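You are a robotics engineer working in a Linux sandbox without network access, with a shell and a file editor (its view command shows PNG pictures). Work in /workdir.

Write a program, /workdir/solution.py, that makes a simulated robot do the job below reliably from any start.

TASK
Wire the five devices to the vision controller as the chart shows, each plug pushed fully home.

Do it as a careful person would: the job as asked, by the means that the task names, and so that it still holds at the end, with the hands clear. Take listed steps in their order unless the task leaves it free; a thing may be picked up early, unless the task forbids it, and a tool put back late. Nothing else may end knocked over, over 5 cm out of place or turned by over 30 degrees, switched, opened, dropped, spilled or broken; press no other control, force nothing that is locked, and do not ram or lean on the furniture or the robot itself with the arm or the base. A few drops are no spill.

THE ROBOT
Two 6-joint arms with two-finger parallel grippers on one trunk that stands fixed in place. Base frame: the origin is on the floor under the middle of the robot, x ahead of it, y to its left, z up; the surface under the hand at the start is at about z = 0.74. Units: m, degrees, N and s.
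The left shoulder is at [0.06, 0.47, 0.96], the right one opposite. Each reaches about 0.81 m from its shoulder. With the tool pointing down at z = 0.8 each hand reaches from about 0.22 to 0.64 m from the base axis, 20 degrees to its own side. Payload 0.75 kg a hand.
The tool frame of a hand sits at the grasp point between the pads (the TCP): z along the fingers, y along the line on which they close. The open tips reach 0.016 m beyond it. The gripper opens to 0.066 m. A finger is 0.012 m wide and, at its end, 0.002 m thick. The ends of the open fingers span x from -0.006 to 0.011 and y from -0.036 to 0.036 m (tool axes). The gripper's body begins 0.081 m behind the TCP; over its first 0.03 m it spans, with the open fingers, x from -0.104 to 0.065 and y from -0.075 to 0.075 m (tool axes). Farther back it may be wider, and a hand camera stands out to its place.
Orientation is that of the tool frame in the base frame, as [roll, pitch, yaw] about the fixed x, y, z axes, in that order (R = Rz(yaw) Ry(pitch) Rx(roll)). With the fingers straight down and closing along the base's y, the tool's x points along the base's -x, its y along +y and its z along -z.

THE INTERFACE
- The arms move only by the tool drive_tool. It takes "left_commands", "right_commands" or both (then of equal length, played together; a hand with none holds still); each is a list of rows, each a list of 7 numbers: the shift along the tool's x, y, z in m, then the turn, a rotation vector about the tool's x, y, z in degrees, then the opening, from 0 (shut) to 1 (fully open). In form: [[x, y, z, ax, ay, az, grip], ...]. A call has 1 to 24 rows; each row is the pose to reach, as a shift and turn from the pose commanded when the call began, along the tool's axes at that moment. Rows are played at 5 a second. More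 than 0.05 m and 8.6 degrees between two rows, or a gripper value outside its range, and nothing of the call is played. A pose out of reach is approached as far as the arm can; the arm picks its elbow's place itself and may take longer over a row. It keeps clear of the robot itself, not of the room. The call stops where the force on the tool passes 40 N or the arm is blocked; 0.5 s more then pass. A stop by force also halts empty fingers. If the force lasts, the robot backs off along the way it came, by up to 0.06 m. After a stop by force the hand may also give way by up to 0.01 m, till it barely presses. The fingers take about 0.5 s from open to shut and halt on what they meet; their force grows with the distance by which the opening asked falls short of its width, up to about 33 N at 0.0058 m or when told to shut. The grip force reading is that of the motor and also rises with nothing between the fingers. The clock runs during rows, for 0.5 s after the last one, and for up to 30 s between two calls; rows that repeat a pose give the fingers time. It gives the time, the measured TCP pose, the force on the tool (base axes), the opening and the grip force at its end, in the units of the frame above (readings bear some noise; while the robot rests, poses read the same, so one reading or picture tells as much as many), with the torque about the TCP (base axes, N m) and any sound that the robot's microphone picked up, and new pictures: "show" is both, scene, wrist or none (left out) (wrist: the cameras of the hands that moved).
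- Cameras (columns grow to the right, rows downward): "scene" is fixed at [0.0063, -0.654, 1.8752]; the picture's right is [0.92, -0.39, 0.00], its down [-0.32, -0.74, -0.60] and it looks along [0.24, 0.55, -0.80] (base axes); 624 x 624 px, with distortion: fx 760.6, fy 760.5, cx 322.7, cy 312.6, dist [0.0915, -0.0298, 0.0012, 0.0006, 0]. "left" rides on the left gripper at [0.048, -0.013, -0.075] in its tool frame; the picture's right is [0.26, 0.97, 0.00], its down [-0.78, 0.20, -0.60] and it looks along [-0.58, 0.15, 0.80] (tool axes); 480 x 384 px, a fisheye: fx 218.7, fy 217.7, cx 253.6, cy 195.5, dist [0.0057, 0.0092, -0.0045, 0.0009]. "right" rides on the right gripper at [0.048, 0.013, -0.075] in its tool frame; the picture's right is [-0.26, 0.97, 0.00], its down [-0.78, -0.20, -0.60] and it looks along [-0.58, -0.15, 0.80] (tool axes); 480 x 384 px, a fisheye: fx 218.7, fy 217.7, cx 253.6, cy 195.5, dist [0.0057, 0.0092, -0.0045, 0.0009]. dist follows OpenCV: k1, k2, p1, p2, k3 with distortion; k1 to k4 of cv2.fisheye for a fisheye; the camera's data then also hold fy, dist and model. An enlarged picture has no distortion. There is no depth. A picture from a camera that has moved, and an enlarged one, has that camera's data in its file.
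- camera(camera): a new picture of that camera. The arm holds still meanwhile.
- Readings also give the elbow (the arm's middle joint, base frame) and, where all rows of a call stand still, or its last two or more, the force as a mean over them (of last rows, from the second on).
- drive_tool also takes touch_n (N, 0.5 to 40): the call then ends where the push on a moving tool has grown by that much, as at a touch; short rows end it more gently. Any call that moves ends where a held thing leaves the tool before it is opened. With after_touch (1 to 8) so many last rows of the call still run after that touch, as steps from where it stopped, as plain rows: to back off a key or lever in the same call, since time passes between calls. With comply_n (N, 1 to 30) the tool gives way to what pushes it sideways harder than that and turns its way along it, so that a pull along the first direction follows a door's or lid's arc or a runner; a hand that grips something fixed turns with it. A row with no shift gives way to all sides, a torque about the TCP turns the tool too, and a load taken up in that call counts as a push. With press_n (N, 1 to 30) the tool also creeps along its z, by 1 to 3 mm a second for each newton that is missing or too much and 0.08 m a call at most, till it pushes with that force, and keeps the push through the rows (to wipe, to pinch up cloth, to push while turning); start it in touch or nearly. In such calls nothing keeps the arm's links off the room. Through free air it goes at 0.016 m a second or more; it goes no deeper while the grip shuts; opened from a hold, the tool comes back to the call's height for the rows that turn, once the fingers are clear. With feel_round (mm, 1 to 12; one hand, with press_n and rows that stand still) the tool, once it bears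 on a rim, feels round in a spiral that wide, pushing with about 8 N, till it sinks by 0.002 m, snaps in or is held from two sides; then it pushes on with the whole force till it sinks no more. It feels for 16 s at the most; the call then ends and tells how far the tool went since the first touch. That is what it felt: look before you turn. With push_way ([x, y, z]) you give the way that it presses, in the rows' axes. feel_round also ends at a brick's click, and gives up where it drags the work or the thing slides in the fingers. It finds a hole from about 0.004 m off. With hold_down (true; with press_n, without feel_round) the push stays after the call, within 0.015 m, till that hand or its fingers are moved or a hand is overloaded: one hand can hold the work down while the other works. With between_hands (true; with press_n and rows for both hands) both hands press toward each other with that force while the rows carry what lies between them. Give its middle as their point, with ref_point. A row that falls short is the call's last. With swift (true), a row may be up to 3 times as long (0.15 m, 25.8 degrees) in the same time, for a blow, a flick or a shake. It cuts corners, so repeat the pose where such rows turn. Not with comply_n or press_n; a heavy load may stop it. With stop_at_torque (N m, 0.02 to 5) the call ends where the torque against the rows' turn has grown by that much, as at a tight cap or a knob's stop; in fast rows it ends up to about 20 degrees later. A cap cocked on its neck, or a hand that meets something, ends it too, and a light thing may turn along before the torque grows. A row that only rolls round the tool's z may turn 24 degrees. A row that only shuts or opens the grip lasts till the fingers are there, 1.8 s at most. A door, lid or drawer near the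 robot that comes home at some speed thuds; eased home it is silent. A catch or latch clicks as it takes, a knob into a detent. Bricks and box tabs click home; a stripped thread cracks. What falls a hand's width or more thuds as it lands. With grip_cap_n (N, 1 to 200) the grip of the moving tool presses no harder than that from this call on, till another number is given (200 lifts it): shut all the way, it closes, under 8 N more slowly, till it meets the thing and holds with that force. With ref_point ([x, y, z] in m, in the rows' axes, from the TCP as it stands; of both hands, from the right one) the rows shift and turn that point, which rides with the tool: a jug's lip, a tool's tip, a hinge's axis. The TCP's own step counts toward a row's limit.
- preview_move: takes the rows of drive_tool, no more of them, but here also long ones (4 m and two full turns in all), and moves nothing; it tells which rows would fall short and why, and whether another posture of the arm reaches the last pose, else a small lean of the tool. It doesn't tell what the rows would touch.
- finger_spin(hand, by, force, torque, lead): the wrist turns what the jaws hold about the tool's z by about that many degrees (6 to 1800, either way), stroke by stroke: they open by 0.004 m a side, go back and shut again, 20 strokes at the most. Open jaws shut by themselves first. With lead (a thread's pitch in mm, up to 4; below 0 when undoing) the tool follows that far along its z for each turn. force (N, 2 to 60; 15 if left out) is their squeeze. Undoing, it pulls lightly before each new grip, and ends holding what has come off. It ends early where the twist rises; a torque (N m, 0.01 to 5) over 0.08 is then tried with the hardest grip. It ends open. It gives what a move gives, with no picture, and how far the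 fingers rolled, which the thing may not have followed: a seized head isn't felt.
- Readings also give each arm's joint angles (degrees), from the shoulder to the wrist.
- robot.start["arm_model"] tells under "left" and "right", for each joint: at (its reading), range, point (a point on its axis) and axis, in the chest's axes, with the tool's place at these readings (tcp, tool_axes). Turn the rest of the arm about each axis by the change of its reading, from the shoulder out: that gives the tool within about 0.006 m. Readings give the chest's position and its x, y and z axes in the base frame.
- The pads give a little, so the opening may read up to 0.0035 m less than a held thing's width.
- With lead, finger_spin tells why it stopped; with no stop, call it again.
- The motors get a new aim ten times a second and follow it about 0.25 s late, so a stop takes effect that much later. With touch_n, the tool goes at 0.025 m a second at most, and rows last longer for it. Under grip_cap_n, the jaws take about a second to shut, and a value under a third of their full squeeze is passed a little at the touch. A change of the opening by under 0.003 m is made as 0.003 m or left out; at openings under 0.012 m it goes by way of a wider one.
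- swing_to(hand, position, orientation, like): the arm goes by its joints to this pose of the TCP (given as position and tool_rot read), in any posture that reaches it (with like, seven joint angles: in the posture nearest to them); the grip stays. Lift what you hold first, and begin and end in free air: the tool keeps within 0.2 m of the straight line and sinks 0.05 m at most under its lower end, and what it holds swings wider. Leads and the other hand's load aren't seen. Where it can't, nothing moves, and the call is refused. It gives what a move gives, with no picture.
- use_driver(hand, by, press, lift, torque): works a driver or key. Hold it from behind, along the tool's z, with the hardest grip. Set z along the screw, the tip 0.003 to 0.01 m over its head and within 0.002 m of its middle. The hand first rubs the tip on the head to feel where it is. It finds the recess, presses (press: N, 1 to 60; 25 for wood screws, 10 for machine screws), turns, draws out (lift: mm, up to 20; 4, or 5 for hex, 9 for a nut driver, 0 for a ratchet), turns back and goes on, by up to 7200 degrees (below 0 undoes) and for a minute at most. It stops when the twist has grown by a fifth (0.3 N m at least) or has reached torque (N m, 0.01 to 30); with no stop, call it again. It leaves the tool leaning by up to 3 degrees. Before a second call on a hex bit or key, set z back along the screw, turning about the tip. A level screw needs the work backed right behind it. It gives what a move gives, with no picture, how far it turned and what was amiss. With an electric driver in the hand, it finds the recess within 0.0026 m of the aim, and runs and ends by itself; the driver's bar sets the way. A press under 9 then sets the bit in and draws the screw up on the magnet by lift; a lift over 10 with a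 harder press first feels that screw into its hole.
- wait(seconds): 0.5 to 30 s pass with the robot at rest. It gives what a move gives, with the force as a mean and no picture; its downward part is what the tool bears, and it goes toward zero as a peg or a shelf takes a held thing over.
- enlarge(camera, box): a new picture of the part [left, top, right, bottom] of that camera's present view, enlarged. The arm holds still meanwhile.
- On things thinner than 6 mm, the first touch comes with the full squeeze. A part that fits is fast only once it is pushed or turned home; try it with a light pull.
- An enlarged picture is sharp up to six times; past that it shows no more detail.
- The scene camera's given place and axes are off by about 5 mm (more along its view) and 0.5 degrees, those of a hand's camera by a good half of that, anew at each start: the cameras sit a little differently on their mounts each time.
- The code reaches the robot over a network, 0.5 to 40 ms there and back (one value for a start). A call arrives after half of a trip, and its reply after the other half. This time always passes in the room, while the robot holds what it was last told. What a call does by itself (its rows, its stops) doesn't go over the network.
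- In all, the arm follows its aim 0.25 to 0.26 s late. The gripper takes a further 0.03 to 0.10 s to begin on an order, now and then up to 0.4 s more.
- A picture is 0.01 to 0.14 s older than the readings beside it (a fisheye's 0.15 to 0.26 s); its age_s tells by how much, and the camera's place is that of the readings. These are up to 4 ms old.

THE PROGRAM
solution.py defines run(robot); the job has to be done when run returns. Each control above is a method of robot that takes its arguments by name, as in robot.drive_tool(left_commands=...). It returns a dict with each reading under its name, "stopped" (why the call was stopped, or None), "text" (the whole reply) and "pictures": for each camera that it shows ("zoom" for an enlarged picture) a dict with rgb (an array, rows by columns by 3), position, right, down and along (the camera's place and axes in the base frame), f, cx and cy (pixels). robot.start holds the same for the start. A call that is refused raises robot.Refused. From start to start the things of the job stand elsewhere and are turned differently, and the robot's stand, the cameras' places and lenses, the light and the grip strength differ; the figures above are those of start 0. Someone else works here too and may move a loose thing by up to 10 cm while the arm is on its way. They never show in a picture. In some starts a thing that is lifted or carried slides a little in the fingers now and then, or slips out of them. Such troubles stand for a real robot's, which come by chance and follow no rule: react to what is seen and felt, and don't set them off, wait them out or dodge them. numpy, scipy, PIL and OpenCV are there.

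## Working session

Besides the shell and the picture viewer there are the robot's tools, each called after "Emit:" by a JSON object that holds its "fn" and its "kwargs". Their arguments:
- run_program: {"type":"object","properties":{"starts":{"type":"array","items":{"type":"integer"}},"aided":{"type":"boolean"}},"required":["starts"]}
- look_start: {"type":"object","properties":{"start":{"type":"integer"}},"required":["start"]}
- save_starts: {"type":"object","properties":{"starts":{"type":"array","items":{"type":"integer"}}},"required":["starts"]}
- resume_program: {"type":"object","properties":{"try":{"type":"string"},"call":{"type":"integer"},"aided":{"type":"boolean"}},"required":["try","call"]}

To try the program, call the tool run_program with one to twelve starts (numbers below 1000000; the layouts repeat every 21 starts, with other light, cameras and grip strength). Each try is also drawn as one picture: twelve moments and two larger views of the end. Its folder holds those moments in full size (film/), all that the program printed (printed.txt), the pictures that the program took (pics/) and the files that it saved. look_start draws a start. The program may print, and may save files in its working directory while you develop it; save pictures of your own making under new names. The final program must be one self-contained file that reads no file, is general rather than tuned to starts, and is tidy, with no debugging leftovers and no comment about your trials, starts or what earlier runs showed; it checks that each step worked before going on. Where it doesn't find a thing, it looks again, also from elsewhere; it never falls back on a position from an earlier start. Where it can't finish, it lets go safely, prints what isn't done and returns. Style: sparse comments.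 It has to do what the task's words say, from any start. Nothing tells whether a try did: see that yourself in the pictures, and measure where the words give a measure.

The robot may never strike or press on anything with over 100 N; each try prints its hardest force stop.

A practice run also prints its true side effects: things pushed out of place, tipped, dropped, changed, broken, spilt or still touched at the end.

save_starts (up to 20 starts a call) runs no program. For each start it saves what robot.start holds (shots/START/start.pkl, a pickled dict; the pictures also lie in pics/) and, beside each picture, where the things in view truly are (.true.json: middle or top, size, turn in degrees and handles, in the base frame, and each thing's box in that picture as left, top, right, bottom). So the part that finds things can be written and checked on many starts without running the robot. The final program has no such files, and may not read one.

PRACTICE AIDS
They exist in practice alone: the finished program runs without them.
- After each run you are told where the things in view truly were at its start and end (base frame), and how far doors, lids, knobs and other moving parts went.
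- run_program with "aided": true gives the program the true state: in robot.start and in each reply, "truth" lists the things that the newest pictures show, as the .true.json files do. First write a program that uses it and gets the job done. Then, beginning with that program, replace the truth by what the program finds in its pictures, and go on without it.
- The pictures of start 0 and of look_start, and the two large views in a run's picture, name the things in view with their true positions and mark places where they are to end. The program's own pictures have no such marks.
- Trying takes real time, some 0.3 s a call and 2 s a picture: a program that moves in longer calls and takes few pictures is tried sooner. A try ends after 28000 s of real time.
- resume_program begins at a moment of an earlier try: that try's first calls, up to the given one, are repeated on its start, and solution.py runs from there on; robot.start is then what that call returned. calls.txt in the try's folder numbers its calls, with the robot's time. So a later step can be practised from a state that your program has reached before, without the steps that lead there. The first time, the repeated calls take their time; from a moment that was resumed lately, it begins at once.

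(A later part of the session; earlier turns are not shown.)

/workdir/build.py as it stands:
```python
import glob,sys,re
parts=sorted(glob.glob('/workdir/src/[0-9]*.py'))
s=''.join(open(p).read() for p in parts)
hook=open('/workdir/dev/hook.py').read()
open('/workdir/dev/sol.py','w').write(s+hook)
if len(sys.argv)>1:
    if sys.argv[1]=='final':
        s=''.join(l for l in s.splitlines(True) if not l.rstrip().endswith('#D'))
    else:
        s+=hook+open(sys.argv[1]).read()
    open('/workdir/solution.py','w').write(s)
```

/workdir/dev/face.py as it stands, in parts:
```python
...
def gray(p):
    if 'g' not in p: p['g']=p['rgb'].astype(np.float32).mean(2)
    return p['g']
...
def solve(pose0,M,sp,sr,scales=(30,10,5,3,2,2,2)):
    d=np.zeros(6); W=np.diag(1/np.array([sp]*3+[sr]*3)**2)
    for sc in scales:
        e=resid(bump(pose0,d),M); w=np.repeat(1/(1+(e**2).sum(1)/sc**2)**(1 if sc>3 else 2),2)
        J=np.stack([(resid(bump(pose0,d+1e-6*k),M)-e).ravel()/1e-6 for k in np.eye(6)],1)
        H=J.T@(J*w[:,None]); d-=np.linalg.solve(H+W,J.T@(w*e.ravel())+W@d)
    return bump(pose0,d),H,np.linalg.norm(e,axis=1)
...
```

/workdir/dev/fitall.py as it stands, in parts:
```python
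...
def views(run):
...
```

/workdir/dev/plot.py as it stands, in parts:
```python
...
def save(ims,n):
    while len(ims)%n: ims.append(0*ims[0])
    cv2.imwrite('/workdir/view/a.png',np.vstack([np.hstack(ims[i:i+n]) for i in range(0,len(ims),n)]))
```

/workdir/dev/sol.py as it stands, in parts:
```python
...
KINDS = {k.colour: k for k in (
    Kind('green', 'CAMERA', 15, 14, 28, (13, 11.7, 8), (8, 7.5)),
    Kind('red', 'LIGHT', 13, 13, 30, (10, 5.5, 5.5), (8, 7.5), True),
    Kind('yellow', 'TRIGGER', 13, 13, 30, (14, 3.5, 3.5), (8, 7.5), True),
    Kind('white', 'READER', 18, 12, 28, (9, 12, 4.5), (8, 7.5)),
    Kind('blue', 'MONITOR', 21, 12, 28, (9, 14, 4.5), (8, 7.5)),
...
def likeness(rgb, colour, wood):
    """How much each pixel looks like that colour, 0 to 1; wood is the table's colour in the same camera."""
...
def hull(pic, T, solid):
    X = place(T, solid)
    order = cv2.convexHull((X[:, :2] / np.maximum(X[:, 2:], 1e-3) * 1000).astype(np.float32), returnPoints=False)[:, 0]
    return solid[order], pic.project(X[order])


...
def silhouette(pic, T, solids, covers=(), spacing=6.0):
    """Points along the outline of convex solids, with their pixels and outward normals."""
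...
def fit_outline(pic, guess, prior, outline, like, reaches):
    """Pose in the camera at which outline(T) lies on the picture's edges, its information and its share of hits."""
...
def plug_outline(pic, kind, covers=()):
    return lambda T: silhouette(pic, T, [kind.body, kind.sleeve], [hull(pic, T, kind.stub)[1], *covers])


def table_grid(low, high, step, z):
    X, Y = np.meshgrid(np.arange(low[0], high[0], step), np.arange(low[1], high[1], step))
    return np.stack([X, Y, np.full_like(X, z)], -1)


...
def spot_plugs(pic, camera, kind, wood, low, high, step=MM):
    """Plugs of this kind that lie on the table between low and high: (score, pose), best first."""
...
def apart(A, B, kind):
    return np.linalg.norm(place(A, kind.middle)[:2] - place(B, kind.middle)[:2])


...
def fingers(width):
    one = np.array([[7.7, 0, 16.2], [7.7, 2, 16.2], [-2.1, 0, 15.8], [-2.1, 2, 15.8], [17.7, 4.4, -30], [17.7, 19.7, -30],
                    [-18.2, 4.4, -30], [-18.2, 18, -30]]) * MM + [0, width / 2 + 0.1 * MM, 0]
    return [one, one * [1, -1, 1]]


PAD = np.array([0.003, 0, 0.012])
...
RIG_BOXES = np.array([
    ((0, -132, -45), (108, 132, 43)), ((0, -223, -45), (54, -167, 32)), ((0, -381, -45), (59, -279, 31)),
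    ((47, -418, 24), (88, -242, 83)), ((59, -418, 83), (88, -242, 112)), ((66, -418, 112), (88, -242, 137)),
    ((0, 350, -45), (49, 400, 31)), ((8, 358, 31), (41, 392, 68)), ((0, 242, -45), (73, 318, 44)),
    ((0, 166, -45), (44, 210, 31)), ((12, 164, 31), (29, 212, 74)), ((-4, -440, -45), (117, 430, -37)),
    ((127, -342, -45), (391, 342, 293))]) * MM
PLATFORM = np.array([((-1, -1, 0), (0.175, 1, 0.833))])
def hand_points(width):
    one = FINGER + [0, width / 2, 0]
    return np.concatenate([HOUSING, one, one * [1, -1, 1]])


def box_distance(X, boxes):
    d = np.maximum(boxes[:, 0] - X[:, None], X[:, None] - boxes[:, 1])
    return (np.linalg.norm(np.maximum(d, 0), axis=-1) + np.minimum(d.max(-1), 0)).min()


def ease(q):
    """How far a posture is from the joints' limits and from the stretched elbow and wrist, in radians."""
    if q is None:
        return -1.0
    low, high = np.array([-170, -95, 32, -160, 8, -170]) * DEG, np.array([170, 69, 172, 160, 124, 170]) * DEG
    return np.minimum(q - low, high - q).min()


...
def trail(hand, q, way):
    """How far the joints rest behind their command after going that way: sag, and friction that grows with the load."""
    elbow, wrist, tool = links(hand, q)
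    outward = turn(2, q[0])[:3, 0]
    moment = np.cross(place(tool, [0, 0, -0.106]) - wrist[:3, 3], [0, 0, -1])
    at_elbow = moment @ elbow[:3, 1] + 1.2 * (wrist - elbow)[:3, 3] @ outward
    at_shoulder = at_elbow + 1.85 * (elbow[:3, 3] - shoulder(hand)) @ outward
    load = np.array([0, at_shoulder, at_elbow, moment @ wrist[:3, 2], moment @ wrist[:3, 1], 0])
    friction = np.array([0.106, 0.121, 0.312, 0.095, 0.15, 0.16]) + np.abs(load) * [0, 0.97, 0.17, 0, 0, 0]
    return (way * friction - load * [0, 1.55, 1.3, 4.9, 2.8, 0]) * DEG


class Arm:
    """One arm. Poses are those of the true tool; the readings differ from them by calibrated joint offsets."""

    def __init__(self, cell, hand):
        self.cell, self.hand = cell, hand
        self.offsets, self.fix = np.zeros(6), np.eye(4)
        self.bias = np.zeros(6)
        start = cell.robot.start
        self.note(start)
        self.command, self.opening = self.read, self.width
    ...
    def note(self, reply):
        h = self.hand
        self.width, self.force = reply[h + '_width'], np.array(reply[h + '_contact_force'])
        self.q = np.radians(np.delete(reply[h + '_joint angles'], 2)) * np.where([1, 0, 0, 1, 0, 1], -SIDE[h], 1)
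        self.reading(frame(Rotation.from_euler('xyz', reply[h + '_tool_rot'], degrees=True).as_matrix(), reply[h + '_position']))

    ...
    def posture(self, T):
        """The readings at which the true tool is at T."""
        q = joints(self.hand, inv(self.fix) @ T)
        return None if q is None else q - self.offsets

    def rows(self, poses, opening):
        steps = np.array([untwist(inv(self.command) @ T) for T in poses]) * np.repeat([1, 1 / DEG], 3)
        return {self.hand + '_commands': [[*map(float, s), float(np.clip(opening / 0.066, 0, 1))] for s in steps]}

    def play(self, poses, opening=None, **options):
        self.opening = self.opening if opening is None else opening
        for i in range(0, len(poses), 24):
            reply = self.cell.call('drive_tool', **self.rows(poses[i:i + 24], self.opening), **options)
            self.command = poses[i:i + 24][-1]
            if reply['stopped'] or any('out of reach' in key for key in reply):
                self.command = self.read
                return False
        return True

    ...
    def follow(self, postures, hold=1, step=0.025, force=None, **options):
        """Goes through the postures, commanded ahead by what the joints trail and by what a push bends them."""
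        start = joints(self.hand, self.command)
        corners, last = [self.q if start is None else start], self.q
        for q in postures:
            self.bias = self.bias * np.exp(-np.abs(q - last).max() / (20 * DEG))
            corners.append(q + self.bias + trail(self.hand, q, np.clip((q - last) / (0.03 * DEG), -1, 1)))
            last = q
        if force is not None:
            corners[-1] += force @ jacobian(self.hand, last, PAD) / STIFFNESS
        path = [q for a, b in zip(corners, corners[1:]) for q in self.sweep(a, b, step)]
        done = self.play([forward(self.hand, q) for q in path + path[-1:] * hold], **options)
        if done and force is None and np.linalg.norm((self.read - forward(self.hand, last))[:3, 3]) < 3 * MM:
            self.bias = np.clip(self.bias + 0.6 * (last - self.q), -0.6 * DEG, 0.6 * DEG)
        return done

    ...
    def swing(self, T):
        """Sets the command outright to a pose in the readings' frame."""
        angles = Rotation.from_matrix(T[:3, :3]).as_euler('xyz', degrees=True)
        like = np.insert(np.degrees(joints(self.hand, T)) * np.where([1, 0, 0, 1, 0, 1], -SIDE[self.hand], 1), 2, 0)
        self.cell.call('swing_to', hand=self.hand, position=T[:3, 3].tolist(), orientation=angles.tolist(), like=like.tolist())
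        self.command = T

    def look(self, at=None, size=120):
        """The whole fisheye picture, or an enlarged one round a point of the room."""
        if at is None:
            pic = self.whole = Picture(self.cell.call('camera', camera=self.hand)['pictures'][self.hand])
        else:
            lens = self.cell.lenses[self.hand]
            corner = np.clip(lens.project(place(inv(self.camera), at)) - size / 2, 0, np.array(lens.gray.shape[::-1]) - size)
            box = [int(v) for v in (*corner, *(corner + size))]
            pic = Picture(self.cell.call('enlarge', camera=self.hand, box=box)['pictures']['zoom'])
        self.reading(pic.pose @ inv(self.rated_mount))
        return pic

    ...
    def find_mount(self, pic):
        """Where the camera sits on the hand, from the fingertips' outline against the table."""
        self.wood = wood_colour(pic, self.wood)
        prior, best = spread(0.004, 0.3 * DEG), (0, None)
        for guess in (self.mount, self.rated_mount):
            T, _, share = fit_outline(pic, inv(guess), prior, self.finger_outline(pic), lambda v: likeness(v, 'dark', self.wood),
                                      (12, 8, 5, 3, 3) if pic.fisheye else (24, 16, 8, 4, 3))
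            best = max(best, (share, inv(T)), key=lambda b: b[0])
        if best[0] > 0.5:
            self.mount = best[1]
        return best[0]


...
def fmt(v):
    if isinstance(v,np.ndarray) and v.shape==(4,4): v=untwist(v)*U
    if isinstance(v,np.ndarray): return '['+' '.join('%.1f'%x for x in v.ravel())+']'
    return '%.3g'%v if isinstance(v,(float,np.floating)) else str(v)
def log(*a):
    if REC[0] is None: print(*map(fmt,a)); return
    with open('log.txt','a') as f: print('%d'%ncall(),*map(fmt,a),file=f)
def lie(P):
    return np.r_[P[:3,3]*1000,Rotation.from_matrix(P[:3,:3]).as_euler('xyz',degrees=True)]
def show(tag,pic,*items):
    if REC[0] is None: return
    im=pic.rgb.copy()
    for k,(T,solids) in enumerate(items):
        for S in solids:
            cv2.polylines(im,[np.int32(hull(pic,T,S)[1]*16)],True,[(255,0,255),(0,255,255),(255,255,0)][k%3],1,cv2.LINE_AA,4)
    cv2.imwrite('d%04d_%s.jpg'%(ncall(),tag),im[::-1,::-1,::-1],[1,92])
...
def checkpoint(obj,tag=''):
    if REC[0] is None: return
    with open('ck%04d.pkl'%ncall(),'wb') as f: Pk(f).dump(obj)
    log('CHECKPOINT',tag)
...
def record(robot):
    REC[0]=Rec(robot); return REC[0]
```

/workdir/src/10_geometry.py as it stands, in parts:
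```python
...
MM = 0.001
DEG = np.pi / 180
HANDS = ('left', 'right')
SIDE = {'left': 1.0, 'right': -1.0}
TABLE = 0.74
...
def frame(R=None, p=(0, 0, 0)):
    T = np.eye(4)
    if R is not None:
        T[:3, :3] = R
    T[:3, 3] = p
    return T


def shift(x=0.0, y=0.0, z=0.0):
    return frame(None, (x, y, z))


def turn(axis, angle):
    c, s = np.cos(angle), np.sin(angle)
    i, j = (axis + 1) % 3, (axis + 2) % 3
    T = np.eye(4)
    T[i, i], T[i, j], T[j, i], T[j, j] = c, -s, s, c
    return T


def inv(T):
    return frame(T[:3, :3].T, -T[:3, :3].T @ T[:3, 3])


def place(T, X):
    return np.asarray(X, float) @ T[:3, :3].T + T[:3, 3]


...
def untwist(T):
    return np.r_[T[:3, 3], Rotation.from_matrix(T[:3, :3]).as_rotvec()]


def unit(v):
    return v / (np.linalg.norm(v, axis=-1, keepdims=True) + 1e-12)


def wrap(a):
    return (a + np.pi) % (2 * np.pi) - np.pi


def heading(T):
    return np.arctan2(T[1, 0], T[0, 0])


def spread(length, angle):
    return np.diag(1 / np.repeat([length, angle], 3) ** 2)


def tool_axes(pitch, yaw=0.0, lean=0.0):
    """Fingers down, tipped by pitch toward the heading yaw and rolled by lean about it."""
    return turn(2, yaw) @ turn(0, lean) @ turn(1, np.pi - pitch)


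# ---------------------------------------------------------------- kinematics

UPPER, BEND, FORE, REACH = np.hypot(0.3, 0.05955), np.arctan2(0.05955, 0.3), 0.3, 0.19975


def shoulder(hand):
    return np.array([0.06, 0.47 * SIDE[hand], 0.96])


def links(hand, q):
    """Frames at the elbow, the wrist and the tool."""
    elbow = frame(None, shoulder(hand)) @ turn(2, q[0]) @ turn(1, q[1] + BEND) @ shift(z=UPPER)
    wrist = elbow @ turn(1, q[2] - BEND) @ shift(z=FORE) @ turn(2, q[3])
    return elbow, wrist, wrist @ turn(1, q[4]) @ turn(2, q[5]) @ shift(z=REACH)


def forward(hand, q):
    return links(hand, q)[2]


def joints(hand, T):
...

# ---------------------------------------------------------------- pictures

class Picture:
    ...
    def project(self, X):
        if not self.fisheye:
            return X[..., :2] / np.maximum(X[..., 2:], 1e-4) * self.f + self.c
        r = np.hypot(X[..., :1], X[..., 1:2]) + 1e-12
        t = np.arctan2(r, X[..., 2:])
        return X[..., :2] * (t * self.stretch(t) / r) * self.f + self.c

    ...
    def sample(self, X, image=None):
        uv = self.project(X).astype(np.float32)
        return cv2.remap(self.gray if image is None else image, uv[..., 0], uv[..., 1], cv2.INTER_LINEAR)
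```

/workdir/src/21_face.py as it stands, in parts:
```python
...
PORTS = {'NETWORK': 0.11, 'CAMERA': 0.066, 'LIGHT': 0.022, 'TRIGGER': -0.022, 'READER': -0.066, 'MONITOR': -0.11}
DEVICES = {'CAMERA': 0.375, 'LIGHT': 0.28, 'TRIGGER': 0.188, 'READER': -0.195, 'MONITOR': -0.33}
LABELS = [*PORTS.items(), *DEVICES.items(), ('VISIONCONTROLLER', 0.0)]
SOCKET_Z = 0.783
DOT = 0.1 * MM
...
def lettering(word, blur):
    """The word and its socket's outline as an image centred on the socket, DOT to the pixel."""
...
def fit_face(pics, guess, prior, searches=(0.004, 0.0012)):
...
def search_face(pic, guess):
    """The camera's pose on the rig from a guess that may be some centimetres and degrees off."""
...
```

View /workdir/view/a.png

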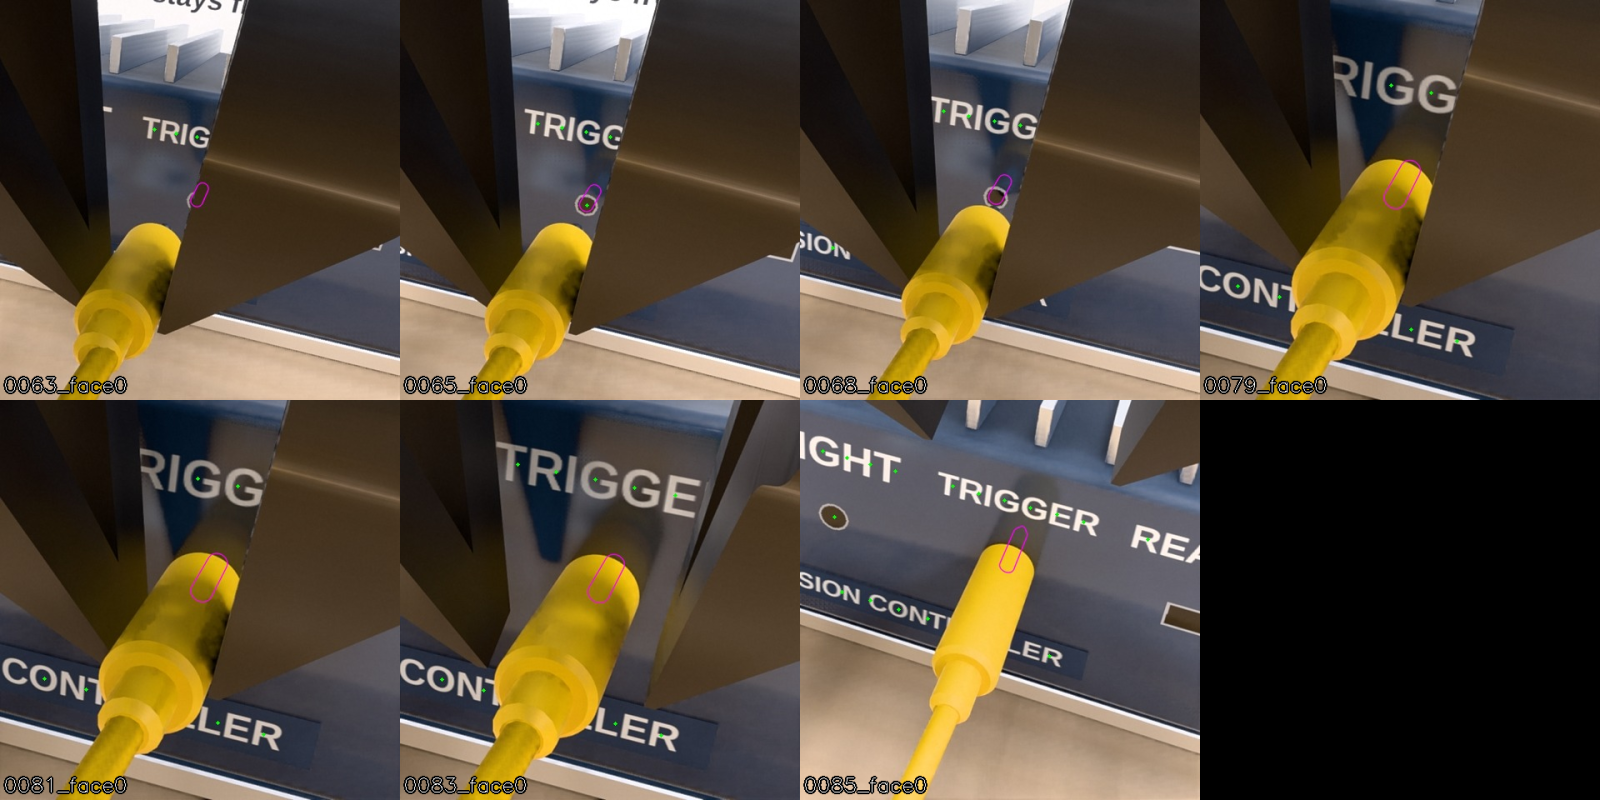

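```bash
cd /workdir; python3 - <<'EOF'
s=open('/workdir/src/21_face.py').read()
s=s.replace('SOCKET_Z = 0.783','SOCKET_Z = 0.782')
open('/workdir/src/21_face.py','w').write(s)
s=open('/workdir/src/10_geometry.py').read()
s=s.replace('''def spread(length, angle):
    return np.diag(1 / np.repeat([length, angle], 3) ** 2)
''','''def spread(length, angle):
    """Information on a pose that is known to within these lengths and angles."""
    return np.diag(1 / np.r_[np.broadcast_to(length, 3), np.broadcast_to(angle, 3)] ** 2)


def adjoint(T):
    R = T[:3, :3]
    return np.block([[R, np.cross(T[:3, 3], R.T).T], [np.zeros((3, 3)), R]])


def level(P):
    return frame(None, P[:3, 3]) @ turn(2, heading(P))
''')
open('/workdir/src/10_geometry.py','w').write(s)
EOF
cat > src/50_arm.py <<'EOF'


# ---------------------------------------------------------------- the arms

STIFFNESS = np.array([60.0, 265, 280, 75, 190, 30])


def jacobian(hand, q):
    """How the pads move with each joint."""
    return np.array([place(forward(hand, q + k * 1e-6), PAD) - place(forward(hand, q), PAD) for k in np.eye(6)]).T / 1e-6


def trail(hand, q, way):
    """How far the joints rest behind their command after going that way: sag, and friction that grows with the load."""
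    elbow, wrist, tool = links(hand, q)
    outward = turn(2, q[0])[:3, 0]
    moment = np.cross(place(tool, [0, 0, -0.106]) - wrist[:3, 3], [0, 0, -1])
    at_elbow = moment @ elbow[:3, 1] + 1.22 * (wrist - elbow)[:3, 3] @ outward
    at_shoulder = at_elbow + 1.85 * (elbow[:3, 3] - shoulder(hand)) @ outward
    load = np.array([0, at_shoulder, at_elbow, moment @ wrist[:3, 2], moment @ wrist[:3, 1], 0])
    friction = np.array([0.106, 0.122, 0.305, 0.092, 0.145, 0.16]) + np.abs(load) * [0, 0.97, 0.19, 0, 0, 0]
    return (way * friction - load * [0, 1.55, 1.3, 5.0, 2.9, 0]) * DEG


def sweep(hand, q0, q1, step):
    """Postures from q0 to q1, no farther apart than a row may be."""
    n = int(np.abs(q1 - q0).max() / (7 * DEG)) + 1
    while True:
        path = [q0 + (q1 - q0) * i / n for i in range(n + 1)]
        poses = [forward(hand, q) for q in path]
        d = np.array([untwist(inv(A) @ B) for A, B in zip(poses, poses[1:])])
        over = max(np.linalg.norm(d[:, :3], axis=1).max() / step, np.linalg.norm(d[:, 3:], axis=1).max() / (7 * DEG))
        if over <= 1:
            return path[1:]
        n = int(n * over) + 1


class Arm:
    """One arm. Poses are those of the true tool; the readings differ from them by calibrated joint offsets."""

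    def __init__(self, cell, hand):
        self.cell, self.hand = cell, hand
        self.offsets, self.bias, self.fix = np.zeros(6), np.zeros(6), np.eye(4)
        start = cell.robot.start
        self.note(start)
        self.command, self.opening, self.adrift, self.parked = self.read, self.width, True, False
        self.lens = Picture(start['pictures'][hand])
        self.mount = self.rated_mount = inv(self.read) @ self.lens.pose
        self.wood = np.array([200.0, 165, 125])

    def note(self, reply):
        h = self.hand
        self.width, self.force = reply[h + '_width'], np.array(reply[h + '_contact_force'])
        self.q = np.radians(np.delete(reply[h + '_joint angles'], 2)) * np.where([1, 0, 0, 1, 0, 1], -SIDE[h], 1)
        self.reading(frame(Rotation.from_euler('xyz', reply[h + '_tool_rot'], degrees=True).as_matrix(), reply[h + '_position']))

    def reading(self, T):
        self.read, q = T, joints(self.hand, T)
        if q is not None and np.abs(q - self.q).max() < 5 * DEG:
            self.q = q

    def model(self, q, offsets=None):
        return forward(self.hand, q + (self.offsets if offsets is None else offsets))

    @property
    def pose(self):
        return self.fix @ self.model(self.q)

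    @property
    def camera(self):
        return self.pose @ self.mount

    def posture(self, T):
        """The readings at which the true tool is at T."""
        q = joints(self.hand, inv(self.fix) @ T)
        return None if q is None else q - self.offsets

    def play(self, poses, opening=None, **options):
        self.opening = self.opening if opening is None else opening
        self.parked, grip = False, float(np.clip(self.opening / 0.066, 0, 1))
        for i in range(0, len(poses), 24):
            steps = [untwist(inv(self.command) @ T) * np.repeat([1, 1 / DEG], 3) for T in poses[i:i + 24]]
            reply = self.cell.call('drive_tool', **{self.hand + '_commands': [[*map(float, s), grip] for s in steps]}, **options)
            self.command = poses[i:i + 24][-1]
            if reply['stopped'] or any('out of reach' in key for key in reply):
                log('STOP', self.hand, reply['stopped'], [(k, v) for k, v in reply.items() if 'out of reach' in k])  #D
                self.command, self.adrift = self.read, True
                return False
        return True

    def follow(self, postures, hold=1, step=0.03, force=None, **options):
        """Goes through the postures, commanded ahead by what the joints trail and by what a push bends them."""
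        start = joints(self.hand, self.command)
        corners, last = [self.q if start is None else start], self.q
        for q in postures:
            self.bias = self.bias * np.exp(-np.abs(q - last).max() / (20 * DEG))
            corners.append(q + self.bias + trail(self.hand, q, np.clip((q - last) / (0.03 * DEG), -1, 1)))
            last = q
        if force is not None:
            corners[-1] += force @ jacobian(self.hand, last) / STIFFNESS
        path = [q for a, b in zip(corners, corners[1:]) for q in sweep(self.hand, a, b, step)]
        done = self.play([forward(self.hand, q) for q in path + path[-1:] * hold], **options)
        if done and force is None and np.linalg.norm((self.read - forward(self.hand, last))[:3, 3]) < 3 * MM:
            self.bias = np.clip(self.bias + 0.6 * (last - self.q), -0.6 * DEG, 0.6 * DEG)
        return done

    def move(self, *poses, **options):
        postures = [self.posture(T) for T in poses]
        return all(q is not None for q in postures) and self.follow(postures, **options)

    def grip(self, opening, rows=1):
        return self.play([self.command] * rows, opening)

    def anchor(self):
        """Sets the command outright, since a stop leaves it unknown."""
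        q = joints(self.hand, self.command)
        if self.adrift and q is not None:
            angles = Rotation.from_matrix(self.command[:3, :3]).as_euler('xyz', degrees=True)
            like = np.insert(np.degrees(q) * np.where([1, 0, 0, 1, 0, 1], -SIDE[self.hand], 1), 2, 0)
            try:
                self.cell.call('swing_to', hand=self.hand, position=self.command[:3, 3].tolist(),
                               orientation=angles.tolist(), like=like.tolist())
                self.adrift = False
            except self.cell.robot.Refused:
                log('REFUSED swing')  #D
                pass

    def look(self, at=None, size=120):
        """The whole fisheye picture, or an enlarged one round a point of the room."""
        if at is None:
            pic = Picture(self.cell.call('camera', camera=self.hand)['pictures'][self.hand])
        else:
            middle = self.lens.project(place(inv(self.camera), at))
            corner = np.clip(middle - size / 2, 0, np.array(self.lens.gray.shape[::-1]) - size).astype(int)
            box = [int(v) for v in (*corner, *(corner + size))]
            pic = Picture(self.cell.call('enlarge', camera=self.hand, box=box)['pictures']['zoom'])
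        self.reading(pic.pose @ inv(self.rated_mount))
        return pic

    def finger_covers(self, pic):
        return [hull(pic, inv(self.mount), finger)[1] for finger in fingers(self.width)]

    def find_mount(self, pic):
        """Where the camera sits on the hand, from the fingertips' outline against the table."""
        def outline(T):
            X, uv, normal, part = silhouette(pic, T, fingers(self.width), spacing=4 if pic.fisheye else 8)
            keep = X[:, 2] > -0.022
            return X[keep], uv[keep], normal[keep], part[keep]

        self.wood = wood_colour(pic, self.wood)
        best = 0, None
        for guess in (self.mount, self.rated_mount):
            T, _, share = fit_outline(pic, inv(guess), spread(0.004, 0.3 * DEG), outline, lambda v: likeness(v, 'dark', self.wood),
                                      (12, 8, 5, 3, 3) if pic.fisheye else (24, 16, 8, 4, 3))
            best = max(best, (share, inv(T)), key=lambda b: b[0])
        if best[0] > 0.5:
            self.mount = best[1]
        log('mount', self.hand, best[0], inv(self.rated_mount) @ self.mount, self.wood)  #D
        return best[0]


def wood_colour(pic, default):
    r, g, b = pic.rgb[::4, ::4].reshape(-1, 3).T.astype(float)
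    wood = (r > 90) & (r > 1.05 * g) & (r < 1.45 * g) & (g > 1.05 * b) & (g < 1.7 * b)
    return np.median([r[wood], g[wood], b[wood]], axis=1) if wood.mean() > 0.08 else default
EOF
cat > src/60_cell.py <<'EOF'


# ---------------------------------------------------------------- the work cell

class Cell:
    """Both arms, the rig's place and the calibration that ties them together."""

    def __init__(self, robot):
        self.robot, self.heard = robot, ''
        self.arms = {h: Arm(self, h) for h in HANDS}
        self.views = []
        self.rig = shift(0.52, 0, SOCKET_Z)

    def call(self, name, **arguments):
        reply = getattr(self.robot, name)(**arguments)
        self.heard += str(reply.get('heard') or '')
        if reply.get('heard'): log('HEARD', reply['heard'])  #D
        if 'left_position' in reply:
            for arm in self.arms.values():
                arm.note(reply)
        return reply

    def remember(self, arm, camera, info):
        slack = np.linalg.inv(spread(0.8 * MM, 0.2 * DEG))
        weight = np.linalg.inv(np.linalg.inv(info + spread(1, 10)) * 0.15 + slack)
        self.views.append((arm, arm.q.copy(), camera, inv(arm.mount), np.linalg.cholesky(weight).T))

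    def calibrate(self):
        """Fits the rig's place and both arms' joint offsets to all views of the lettering."""
        def rig_at(x):
            return shift(x[0], x[1], SOCKET_Z) @ turn(2, x[2])

        def errors(x):
            rig = rig_at(x)
            return np.array([L @ untwist(inv(rig @ camera) @ arm.model(q, x[3 + 6 * HANDS.index(arm.hand):][:6]) @ inv(back))
                             for arm, q, camera, back, L in self.views])

        usual = np.r_[0.52, np.zeros(14)]
        prior = 1 / np.r_[0.05, 0.1, 3 * DEG, np.tile([1.2, 0.8, 0.8, 3, 3, 3], 2) * DEG] ** 2
        x = np.r_[self.rig[:2, 3], heading(self.rig), *(self.arms[h].offsets for h in HANDS)]
        for i in range(4):
            e = errors(x)
            w = np.repeat(1 / (1 + (e ** 2).sum(1) / 30) if i > 1 else np.ones(len(e)), 6)
            if i in (0, 1):
                J = np.stack([(errors(x + k * 1e-6) - e).ravel() for k in np.eye(15)], 1) / 1e-6
            x -= np.linalg.solve(J.T @ (J * w[:, None]) + np.diag(prior), J.T @ (w * e.ravel()) + prior * (x - usual))
        self.rig = rig_at(x)
        for i, h in enumerate(HANDS):
            self.arms[h].offsets, self.arms[h].fix = x[3 + 6 * i:][:6], np.eye(4)
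        return np.linalg.norm(errors(x), axis=1)

    def room(self, T, width):
        """The hand's least distance from the rig."""
        return box_distance(place(inv(self.rig) @ T, hand_points(width)), RIG_BOXES)

    def reaches(self, arm, T, width, clear=0.004):
        """Whether the hand can stand at T; the robot keeps its own guess of the hand off the platform too."""
        q = arm.posture(T)
        if ease(q) <= 0:
            return False
        X = hand_points(width)
        return (place(T, X)[:, 2].min() > TABLE - 0.003 and self.room(T, width) > clear
                and box_distance(place(T, X), PLATFORM) > 0.008
                and box_distance(place(forward(arm.hand, q), X), PLATFORM) > 0.012)

    def travel(self, arm, T, opening=None, height=0.83, step=0.04):
        """Takes the tool to T over whatever stands between, with the other arm out of the way."""
        for other in self.arms.values():
            if other is not arm:
                self.park(other)
        return self.carry(arm, T, opening, height, step)

    def carry(self, arm, T, opening, height, step):
        def raised(q, z):
            q = q.copy()
            for _ in range(3):
                tool = arm.model(q)
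                q[1] -= max(0, z - tool[2, 3]) / np.linalg.norm((tool[:3, 3] - shoulder(arm.hand))[:2])
            return q

        goal, width = arm.posture(T), max(arm.opening, arm.width, opening or 0)
        if goal is None:
            return False
        for z in height + np.array([0, 0.02, 0.04, 0.07, 0.1, 0.14, 0.18]):
            corners = [raised(arm.q, z), raised(goal, z), goal]
            way = [arm.model(q) for q in sweep(arm.hand, *corners[:2], 0.025)]
            if all(A[2, 3] > height - 0.015 and self.room(A, width) > 0.012
                   and box_distance(place(A, hand_points(width)), PLATFORM) > 0.02 for A in way):
                break
        if arm.adrift:
            arm.follow(corners[:1], hold=0, step=step)
            arm.anchor()
        corners = [q for q, before in zip(corners, [arm.q] + corners) if np.abs(q - before).max() > 0.3 * DEG]
        return arm.follow(corners or [goal], step=step, opening=opening)

    def park(self, arm):
        if not arm.parked:
            arm.fix = np.eye(4)
            self.carry(arm, shift(0.33, 0.44 * SIDE[arm.hand], 1.0) @ tool_axes(0), None, 0.9, 0.048)
            arm.parked = True

    def sight(self, arm, y, wide=False):
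        """Looks at the lettering round y on the rig and adds the view to the calibration."""
        pics = [arm.look(place(self.rig, [0, y, 0.005]), 200)]
        guess = inv(self.rig) @ arm.camera
        camera, info, good = fit_face(pics, guess, spread(0.02, 0.1), (0.008, 0.003, 0.0012))
        if wide or len(good) < 8:
            camera, info, good = max((camera, info, good), search_face(pics[0], guess), key=lambda f: len(f[2]))
            camera, info, good = fit_face(pics, camera, spread(0.02, 0.1), (0.002, 0.0012))
        log('sight', arm.hand, y, len(good), inv(guess) @ camera)  #D
        if len(good) < (16 if wide else 7):
            return False
        self.remember(arm, camera, info)
        self.calibrate()
        return True

    def set_up(self):
        """Finds each camera's place on its hand, the rig's place and the arms' offsets."""
        for arm in self.arms.values():
            arm.find_mount(arm.lens)
            for x, y in ((0.36, 0.36), (0.3, 0.45), (0.4, 0.25)):
                self.carry(arm, shift(x, y * SIDE[arm.hand], 0.98) @ tool_axes(-15 * DEG), 0.066, 0.95, 0.048)
                if arm.find_mount(arm.look(arm.pose[:3, 3], 200)) > 0.75:
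                    break
            arm.parked = True
        return all(self.survey_rig(arm) for arm in self.arms.values())

    def survey_rig(self, arm):
        s = SIDE[arm.hand]
        for x, y, z in ((0.38, 0.06, 0.9), (0.4, -0.02, 0.89), (0.38, 0.12, 0.89), (0.42, 0.04, 0.87)):
            self.travel(arm, shift(x, y * s, z) @ tool_axes(55 * DEG, -15 * DEG * s), step=0.048)
            if self.sight(arm, np.clip(-self.rig[1, 3], -0.06, 0.06), wide=True):
                break
        else:
            return False
        for y, aside, pitch, yaw in ((0.066, 0.0, 30, 0), (0.11, -0.05, 25, 35), (0.19, 0.08, 20, -40), (0.3, 0.0, 20, 0)):
            T = self.rig @ shift(-0.08, (y + aside) * s, 0.06) @ tool_axes(pitch * DEG, yaw * DEG * s)
            if self.reaches(arm, T, 0.066) and self.travel(arm, T):
                self.sight(arm, min((v for _, v in LABELS), key=lambda v: abs(v - y * s)))
        log('rig', lie(self.rig), [a.offsets / DEG for a in self.arms.values()], self.calibrate())  #D
        return True
EOF
cat > src/70_plugging.py <<'EOF'


# ---------------------------------------------------------------- finding, picking and laying plugs

HOVER = 0.045
SPARE = 0.009


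def grasp(kind, pitch, lean=0.0, back=0.016):
    """The tool's pose in the frame of a plug that lies on the table."""
    T = shift(-back) @ tool_axes(pitch, 0, lean) @ frame(None, -PAD)
    lowest = place(T, np.concatenate(fingers(kind.width + SPARE)))[:, 2].min()
    return shift(z=max(0, 0.5 * MM - kind.height / 2 - lowest)) @ T


def fit_plug(arm, pic, kind, P, prior, reaches):
    """A plug's pose from its outline, and the share of the outline that was seen."""
    T, _, share = fit_outline(pic, inv(arm.camera) @ P, prior, plug_outline(pic, kind, arm.finger_covers(pic)),
                              lambda v: likeness(v, kind.colour, arm.wood), reaches)
    show(kind.colour, pic, (T, [kind.body, kind.sleeve, kind.pin]), (inv(arm.mount), fingers(arm.width)))  #D
    return arm.camera @ T, share


def clutter(pic, camera, wood, grid):
    """Where leads lie on a grid over the table; what the picture doesn't show counts a little."""
    X = place(inv(camera), grid)
    rgb = pic.sample(X, pic.rgb)
    taken = np.max([likeness(rgb, colour, wood) for colour in KINDS], 0)
    return np.maximum(taken, 0.15 * likeness(rgb, 'dark', wood))


class Bench(Cell):
    """The loose plugs on the table."""

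    def __init__(self, robot):
        super().__init__(robot)
        self.loose = {colour: [] for colour in KINDS}
        self.seated = {colour: [] for colour in KINDS}

    def socket(self, y):
        return self.rig @ shift(0, y)

    def spot(self, arm, pic, kind, low=(0.172, -0.6), high=(0.6, 0.6)):
        """The loose plugs of a kind that this picture shows."""
        eye, found = arm.camera[:3, 3], []
        rays = pic.rays([[u, v] for u in (0, 479) for v in (0, 479)]) @ arm.camera[:3, :3].T
        corners = eye + rays * ((TABLE - eye[2]) / np.minimum(rays[:, 2:], -0.45))
        low, high = np.maximum(low, corners.min(0)[:2]), np.minimum(high, corners.max(0)[:2])
        if (high - low).min() < 0.02:
            return found
        for score, P in spot_plugs(pic, arm.camera, kind, arm.wood, low, high):
            middle = place(P, kind.middle)
            ray = unit(middle - eye)
            if score > 0.55 and place(inv(self.rig), middle)[0] < 0 and not any(
                    np.linalg.norm(np.cross(place(self.socket(y), kind.middle) - eye, ray)) < 0.014 for y in self.seated[kind.colour]):
                found.append((score, P))
        return found

    def note_plugs(self, kind, found):
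        known = [(0.9 * score, P) for score, P in self.loose[kind.colour]]
        plugs = []
        for score, P in sorted(found + known, key=lambda f: -f[0]):
            if all(apart(P, Q, kind) > 0.015 for _, Q in plugs):
                plugs.append((score, P))
        self.loose[kind.colour] = plugs[:2 - len(self.seated[kind.colour])]

    def forget(self, kind, P):
        self.loose[kind.colour] = [(s, Q) for s, Q in self.loose[kind.colour] if apart(P, Q, kind) > 0.012]

    def scan(self, arm, x, y):
        """Looks down on the table round this point and notes the plugs there."""
        s = SIDE[arm.hand]
        T = shift(np.clip(x + 0.03, 0.3, 0.44), s * max(s * y, 0.04), 0.97) @ tool_axes(-12 * DEG)
        if np.linalg.norm((arm.pose - T)[:3, 3]) > 0.01 or arm.width < 0.06:
            self.travel(arm, T, 0.066, step=0.048)
        pic = arm.look([x, y, TABLE], 210)
        for kind in KINDS.values():
            if len(self.seated[kind.colour]) < 2:
                self.note_plugs(kind, self.spot(arm, pic, kind))
        show('scan', pic, *[(inv(arm.camera) @ P, [KINDS[c].body, KINDS[c].pin]) for c in KINDS for _, P in self.loose[c]])  #D
        log('scan', arm.hand, x, y, *[c[0] + '%.2f' % s + fmt(lie(P @ frame(None, KINDS[c].middle))[[0, 1, 5]]) for c in KINDS for s, P in self.loose[c]])  #D

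    def arm_for(self, y):
        busy = [arm for arm in self.arms.values() if not arm.parked and y * SIDE[arm.hand] > -0.1]
        return busy[0] if busy else self.arms['left' if y > 0 else 'right']

    def search(self, kind, near):
        """Looks for a loose plug, first near where one was, then all over the table."""
        places = [np.array([x, y]) for x in (0.25, 0.41) for y in (-0.45, -0.27, -0.09, 0.09, 0.27, 0.45)]
        first = np.array([np.clip(near[0], 0.26, 0.41), near[1]])
        self.loose[kind.colour] = []
        for x, y in [first] + sorted(places, key=lambda p: np.linalg.norm(p - near[:2])):
            self.scan(self.arm_for(y), x, y)
            if any(score > 0.7 for score, _ in self.loose[kind.colour]):
                break
        return bool(self.loose[kind.colour])

    def inspect(self, arm, kind, P):
        """From above a plug's last known place: where exactly it lies now, if it is still there."""
        middle = place(P, kind.middle)
        pic = arm.look(middle, 160)
        found = self.spot(arm, pic, kind, middle[:2] - 0.06, middle[:2] + 0.06)
        self.forget(kind, P)
        if not found:
            show('none', pic)  #D
            return None
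        score, P = min(found, key=lambda f: apart(f[1], P, kind))
        P, share = fit_plug(arm, pic, kind, P, spread((0.005, 0.005, 0.003), np.array([3, 3, 10]) * DEG), (16, 8, 5, 3, 3))
        log('inspect', kind.colour, score, share, lie(P))  #D
        self.forget(kind, P)
        self.note_plugs(kind, [(1.0, P)])
        return P

    def pick(self, arm, kind, P, G):
        """Takes the plug with the tool at G in its frame; returns the plug's pose in the tool."""
        arm.fix = np.eye(4)
        if not self.travel(arm, shift(z=HOVER) @ level(P) @ G, kind.width + SPARE):
            return None
        seen = self.inspect(arm, kind, P)
        if seen is None or apart(seen, P, kind) > 0.02 or abs(wrap(heading(seen) - heading(P))) > 20 * DEG:
            return None
        P = seen
        if not self.reaches(arm, level(P) @ G, kind.width + SPARE, 0.002):
            return None
        arm.move(shift(z=0.016) @ level(P) @ G)
        seen, share = fit_plug(arm, arm.look(place(P, kind.middle), 120), kind, P,
                               spread(0.003, np.array([3, 3, 5]) * DEG), (16, 8, 5, 3, 3))
        log('close', share, lie(seen))  #D
        if share < 0.4:
            return None
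        P = seen
        arm.move(level(P) @ G, step=0.008, force=np.zeros(3))
        log('down', inv(level(P) @ G) @ arm.pose, arm.force)  #D
        held = inv(arm.pose) @ P
        arm.grip(0, rows=3)
        log('grip', arm.width * 1000)  #D
        self.forget(kind, P)
        if not kind.width - 0.004 < arm.width < kind.width + 0.0035:
            show('badgrip', arm.look(place(P, kind.middle), 120))  #D
            self.let_go(arm, kind)
            return None
        arm.move(shift(z=0.035) @ arm.pose, step=0.012, hold=0)
        return centred(held)

    def let_go(self, arm, kind):
        arm.grip(max(arm.width, kind.width) + SPARE, rows=2)
        arm.move(shift(z=0.03) @ arm.pose @ shift(z=-0.015), step=0.015, hold=0)

    def refit(self, arm, pic, kind, held):
        """The plug's pose in the fingers, or None where they have lost it."""
        if arm.width < kind.height - 0.004:
            return None
        fits = [fit_plug(arm, pic, kind, arm.pose @ held, spread((0.002, 0.0005, 0.0015), np.array([3, 4, 1]) * DEG), (12, 8, 5, 3, 3))]
        if fits[0][1] < 0.7:
            fits += [fit_plug(arm, pic, kind, arm.pose @ held @ shift(x) @ turn(1, a * DEG),
                              spread((0.004, 0.0007, 0.003), np.array([8, 10, 2]) * DEG), (24, 16, 8, 5, 3, 3))
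                     for x in (-0.003, 0.003) for a in (-10, 10)]
        P, share = max(fits, key=lambda f: f[1])
        log('held', share, inv(held) @ inv(arm.pose) @ P)  #D
        return inv(arm.pose) @ P if share > 0.4 else held

    def lay(self, arm, kind, held, places):
        """Lays the held plug on the freest of these places."""
        middle = np.mean([Z[:3, 3] for Z in places], 0)
        Z = min(places, key=lambda Z: np.linalg.norm(Z[:3, 3] - middle) + 0.05 * abs(heading(Z)))
        self.travel(arm, shift(0.0, 0, 0.11) @ Z @ inv(held), step=0.025)
        pic = arm.look(middle + [-0.02, 0, 0], 210)
        held = self.refit(arm, pic, kind, held)
        if held is None:
            return None
        footprint = table_grid((-0.036, -0.018), (0.012, 0.019), 0.002, 0.003 - kind.height / 2)
        costs = [clutter(pic, arm.camera, arm.wood, place(Z, footprint)).mean() + 0.1 * i / len(places) for i, Z in enumerate(places)]
        Z = places[np.argmin(costs)]
        show('place', pic, (inv(arm.camera) @ Z, [kind.body, kind.pin]))  #D
        log('lay', lie(Z), min(costs))  #D
        arm.move(shift(z=0.025) @ Z @ inv(held), step=0.02, hold=0)
        arm.move(shift(z=0.5 * MM) @ Z @ inv(held), step=0.008, force=np.zeros(3))
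        self.let_go(arm, kind)
        self.note_plugs(kind, [(1.0, Z)])
        return Z


def centred(held):
    """The pose that the closing pads give a plug: midway between them and square to them."""
    x = unit(held[:3, 0] * [1, 0, 1])
    y = unit(held[:3, 1] - x * (held[:3, 1] @ x))
    return frame(np.c_[x, y, np.cross(x, y)], held[:3, 3] * [1, 0, 1])
EOF
cat > src/80_job.py <<'EOF'


# ---------------------------------------------------------------- the job

class Job(Bench):

    def align(self, arm, kind, held, y, belief):
        """Looks between the fingers: corrects the arm's pose by the lettering and the plug's by its outline."""
        pic = arm.look((place(self.rig, [0, y, 0.016]) + place(arm.pose @ held, kind.middle)) / 2, 140)
        guess = inv(self.rig) @ arm.camera
        if belief is None:
            prior = spread(0.003, 0.5 * DEG)
        else:
            step = inv(guess) @ belief[0]
            drift = 0.2 * MM + 0.015 * np.linalg.norm(step[:3, 3])
            prior = np.linalg.inv(adjoint(step) @ np.linalg.inv(belief[1]) @ adjoint(step).T + np.linalg.inv(spread(drift, 0.1 * DEG)))
        camera, info, good = fit_face([pic], guess, prior, (0.006, 0.002, 0.0012))
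        before = arm.pose @ held @ shift(kind.tip)  #D
        arm.fix = self.rig @ camera @ inv(arm.mount) @ inv(arm.model(arm.q))
        log('face', len(good), (arm.pose @ held @ shift(kind.tip) - before)[:3, 3] * 1000)  #D
        return self.refit(arm, pic, kind, held), (camera, prior + info), len(good)

    def push(self, arm, T, newtons):
        """Heads for T along the sockets' axis, ready to bear that force."""
        q = arm.posture(T)
        if q is None:
            return False
        along, across = self.rig[:3, 0], self.rig[:3, 1]
        lever = jacobian(arm.hand, q)[:, 0]
        torque = newtons * along @ lever
        sideways = (np.clip(torque, -6.3, 6.3) - torque) / (across @ lever)
        return arm.follow([q], step=0.012, force=newtons * along + sideways * across)

    def insert(self, arm, kind, held, y):
        """Plugs the held plug into the socket at y; returns whether it is home, and the grip on it if not."""
        S, belief = self.socket(y), None

        def at(depth, aside=0.0, up=0.0):
            return S @ shift(depth - kind.tip, aside, up) @ inv(held)

        def tip():
            return place(inv(S) @ arm.pose @ held, [kind.tip, 0, 0])

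        def state(tag): log(tag, lie(inv(S) @ arm.pose @ held @ shift(kind.tip)), 'F', arm.force, 'w', arm.width * 1000)  #D
        self.travel(arm, at(-0.035, 0, 0.02), step=0.025)
        held, belief, _ = self.align(arm, kind, held, y, belief)
        for aside, up in np.array([(0, 0), (0, 0), (0, 1), (0, -1), (1, 0), (-1, 0)]) * MM:
            if held is None:
                return False, None
            arm.move(at(-0.012, 0, 0.001), step=0.012)
            state('near')  #D
            held, belief, _ = self.align(arm, kind, held, y, belief)
            if held is None:
                return False, None
            for depth in (-0.006, -0.002):
                arm.move(at(depth, aside, up))
                state('at')  #D
            self.heard = ''
            self.push(arm, at(0.003, aside, up), 2)
            state('touch')  #D
            if tip()[0] < 0.0025:
                self.push(arm, at(0.005, aside, up), 4)
                state('touch')  #D
            if tip()[0] > 0.0025:
                for newtons in (6, 9, 12, 15, 18, 21, 24, 27, 30):
                    self.push(arm, at(min(tip()[0] + 0.004, kind.tip + 0.001), *tip()[1:]), newtons)
                    state('push %d' % newtons)  #D
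                    if self.heard or np.linalg.norm(tip()[1:]) > 0.004:
                        break
                arm.move(arm.pose, step=0.02, force=np.zeros(3))
                state('relax')  #D
                if 'snap' in self.heard or 'click' in self.heard:
                    return True, held
            self.align(arm, kind, held, y, belief)  #D
            state('missed')  #D
            arm.move(at(tip()[0] - 0.008, *tip()[1:]), at(-0.02, 0, 0.002), step=0.008, force=np.zeros(3))
        return False, held

    def check(self, arm, kind, y):
        """Whether a picture shows the plug home in its socket."""
        pic = arm.look(place(self.rig, [-0.01, y, 0.003]), 170)
        camera, info, good = fit_face([pic], inv(self.rig) @ arm.camera, spread(0.004, 0.7 * DEG), (0.005, 0.002, 0.0012))
        arm.fix = self.rig @ camera @ inv(arm.mount) @ inv(arm.model(arm.q))
        P, share = fit_plug(arm, pic, kind, self.socket(y), spread((0.004, 0.0005, 0.0005), 2 * DEG), (16, 8, 5, 3, 3))
        log('check', len(good), share, lie(inv(self.socket(y)) @ P))  #D
        if len(good) >= 7:
            self.remember(arm, camera, info)
        arm.fix = np.eye(4)

    def plugging_grips(self, kind, y):
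        """The arms and pitches with which the socket at y can be served, with a cost for each."""
        grips = []
        for arm in self.arms.values():
            for pitch in np.arange(15, 41, 5) * DEG:
                G = grasp(kind, pitch)
                poses = [self.socket(y) @ shift(x, 0, z) @ G for x, z in ((0.003, 0), (-0.05, 0.02))]
                if all(self.reaches(arm, T, kind.width + SPARE) for T in poses):
                    lever = abs(self.socket(y)[1, 3] - shoulder(arm.hand)[1])
                    grips.append((sum(strain(arm.posture(T)) for T in poses) + abs(pitch / DEG - 28) / 15 + 5 * lever, arm, pitch))
        return grips

    def can_pick(self, arm, kind, P, G):
        return all(self.reaches(arm, shift(z=z) @ level(P) @ G, kind.width + SPARE) for z in (0, HOVER))

    def direct(self, kind, P, grips):
        """The best grasp that serves both to pick the plug up and to plug it in."""
        options = []
        for cost, arm, pitch in grips:
            for lean in np.array([0, 10, -10, 20, -20] if kind.round else [0]) * DEG:
                G = grasp(kind, pitch, lean)
                q = arm.posture(level(P) @ G)
                if ease(q) > 0:
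                    options.append((cost + strain(q) + abs(lean) / (10 * DEG), arm, G))
        options.sort(key=lambda o: o[0])
        return next((o for o in options if self.can_pick(o[1], kind, P, o[2])), None)

    def any_grasp(self, kind, P):
        options = []
        for arm in self.arms.values():
            for pitch in np.array([20, 10, 30, 0, -10, -20]) * DEG:
                for lean in np.array([0, 8, -8, 15, -15, 22, -22, 30, -30]) * DEG:
                    G = grasp(kind, pitch, lean)
                    q = arm.posture(level(P) @ G)
                    if ease(q) > 0:
                        options.append((strain(q) + abs(pitch / DEG - 20) / 20 + abs(lean) / (8 * DEG), arm, G))
        options.sort(key=lambda o: o[0])
        return next((o for o in options if self.can_pick(o[1], kind, P, o[2])), None)

    def staging(self, arm, kind, held, grips):
        """Places where this hand can lay the plug and one that serves the socket can take it up, best first."""
        places = []
        for x in np.arange(0.32, self.rig[0, 3] - 0.06, 0.02):
            for y in np.arange(-0.1, 0.101, 0.02):
                for yaw in np.array([-25, 0, 25]) * DEG:
                    Z = shift(x, y, TABLE + kind.height / 2) @ turn(2, yaw)
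                    q = arm.posture(Z @ inv(held))
                    if ease(q) > 0:
                        taking = min(cost + strain(taker.posture(Z @ grasp(kind, pitch))) for cost, taker, pitch in grips)
                        places.append((strain(q) / 2 + taking, Z))
        places.sort(key=lambda p: p[0])
        return [Z for cost, Z in places[:60] if cost < places[0][0] + 1.5 and self.reaches(arm, Z @ inv(held), kind.width + SPARE)]

    def wire(self, kind):
        """One step toward this lead's plugs being home."""
        sockets = [y for y in (PORTS[kind.device], DEVICES[kind.device]) if y not in self.seated[kind.colour]]
        plugs = [P for _, P in self.loose[kind.colour]]
        grips = {y: self.plugging_grips(kind, y) for y in sockets}
        options = [(self.direct(kind, P, grips[y]), P, y) for P in plugs for y in sockets]
        options = [(o[0] + (y != sockets[0]), *o[1:], P, y) for o, P, y in options if o]
        direct = bool(options)
        if not direct:
            options = [(*o, P, sockets[0]) for P in plugs for o in [self.any_grasp(kind, P)] if o]
        if not options:
            log('NO GRASP', kind.colour, *[lie(P) for P in plugs])  #D
            return False
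        _, arm, G, P, y = min(options, key=lambda o: o[0])
        log('PLAN', kind.colour, 'direct' if direct else 'stage', arm.hand, y, lie(P), lie(G @ turn(1, np.pi)))  #D
        held = self.pick(arm, kind, P, G)
        self.last[kind.colour] = ([Q for Q in plugs if Q is not P] or [P])[0][:3, 3]
        if held is None:
            self.last[kind.colour] = P[:3, 3]
            return False
        self.loose[kind.colour] = []
        if direct:
            if kind.round:
                held = held @ turn(0, np.arctan2(held[1, 2], held[1, 1]))
            home, held = self.insert(arm, kind, held, y)
            if home:
                self.let_go(arm, kind)
                self.seated[kind.colour].append(y)
                self.check(arm, kind, y)
                return True
        if held is not None:
            places = self.staging(arm, kind, held, grips[y])
            if self.lay(arm, kind, held, places) is not None:
                return True
        return False

    def work(self):
        for x, y in ((0.25, -0.11), (0.41, -0.11), (0.41, 0.11), (0.25, 0.11)):
            self.scan(self.arms['left' if y > 0 else 'right'], x, y)
        self.last = {c: plugs[0][1][:3, 3] if plugs else np.array([0.35, 0, TABLE]) for c, plugs in self.loose.items()}
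        self.go_on()

    def go_on(self):
        for colour in ('white', 'red', 'blue', 'yellow', 'green'):
            kind = KINDS[colour]
            for _ in range(7):
                if len(self.seated[colour]) == 2:
                    break
                checkpoint(self, colour)  #D
                if self.loose[colour] or self.search(kind, self.last[colour]):
                    self.wire(kind)
        for arm in self.arms.values():
            self.park(arm)
        print(self.seated)


def strain(q):
    return 10.0 if ease(q) <= 0 else 2 * np.exp(-ease(q) / (8 * DEG))
EOF
cat > dev/full.py <<'EOF'


def run(robot):
    robot=record(robot); t=time.time()
    try:
        job=Job(robot)
        if job.set_up(): job.work()
    finally:
        robot.save(); log('END real',time.time()-t,'cpu',time.process_time())
EOF
python3 build.py dev/full.py; python3 -c "import solution"
```

```text
(no output)
```

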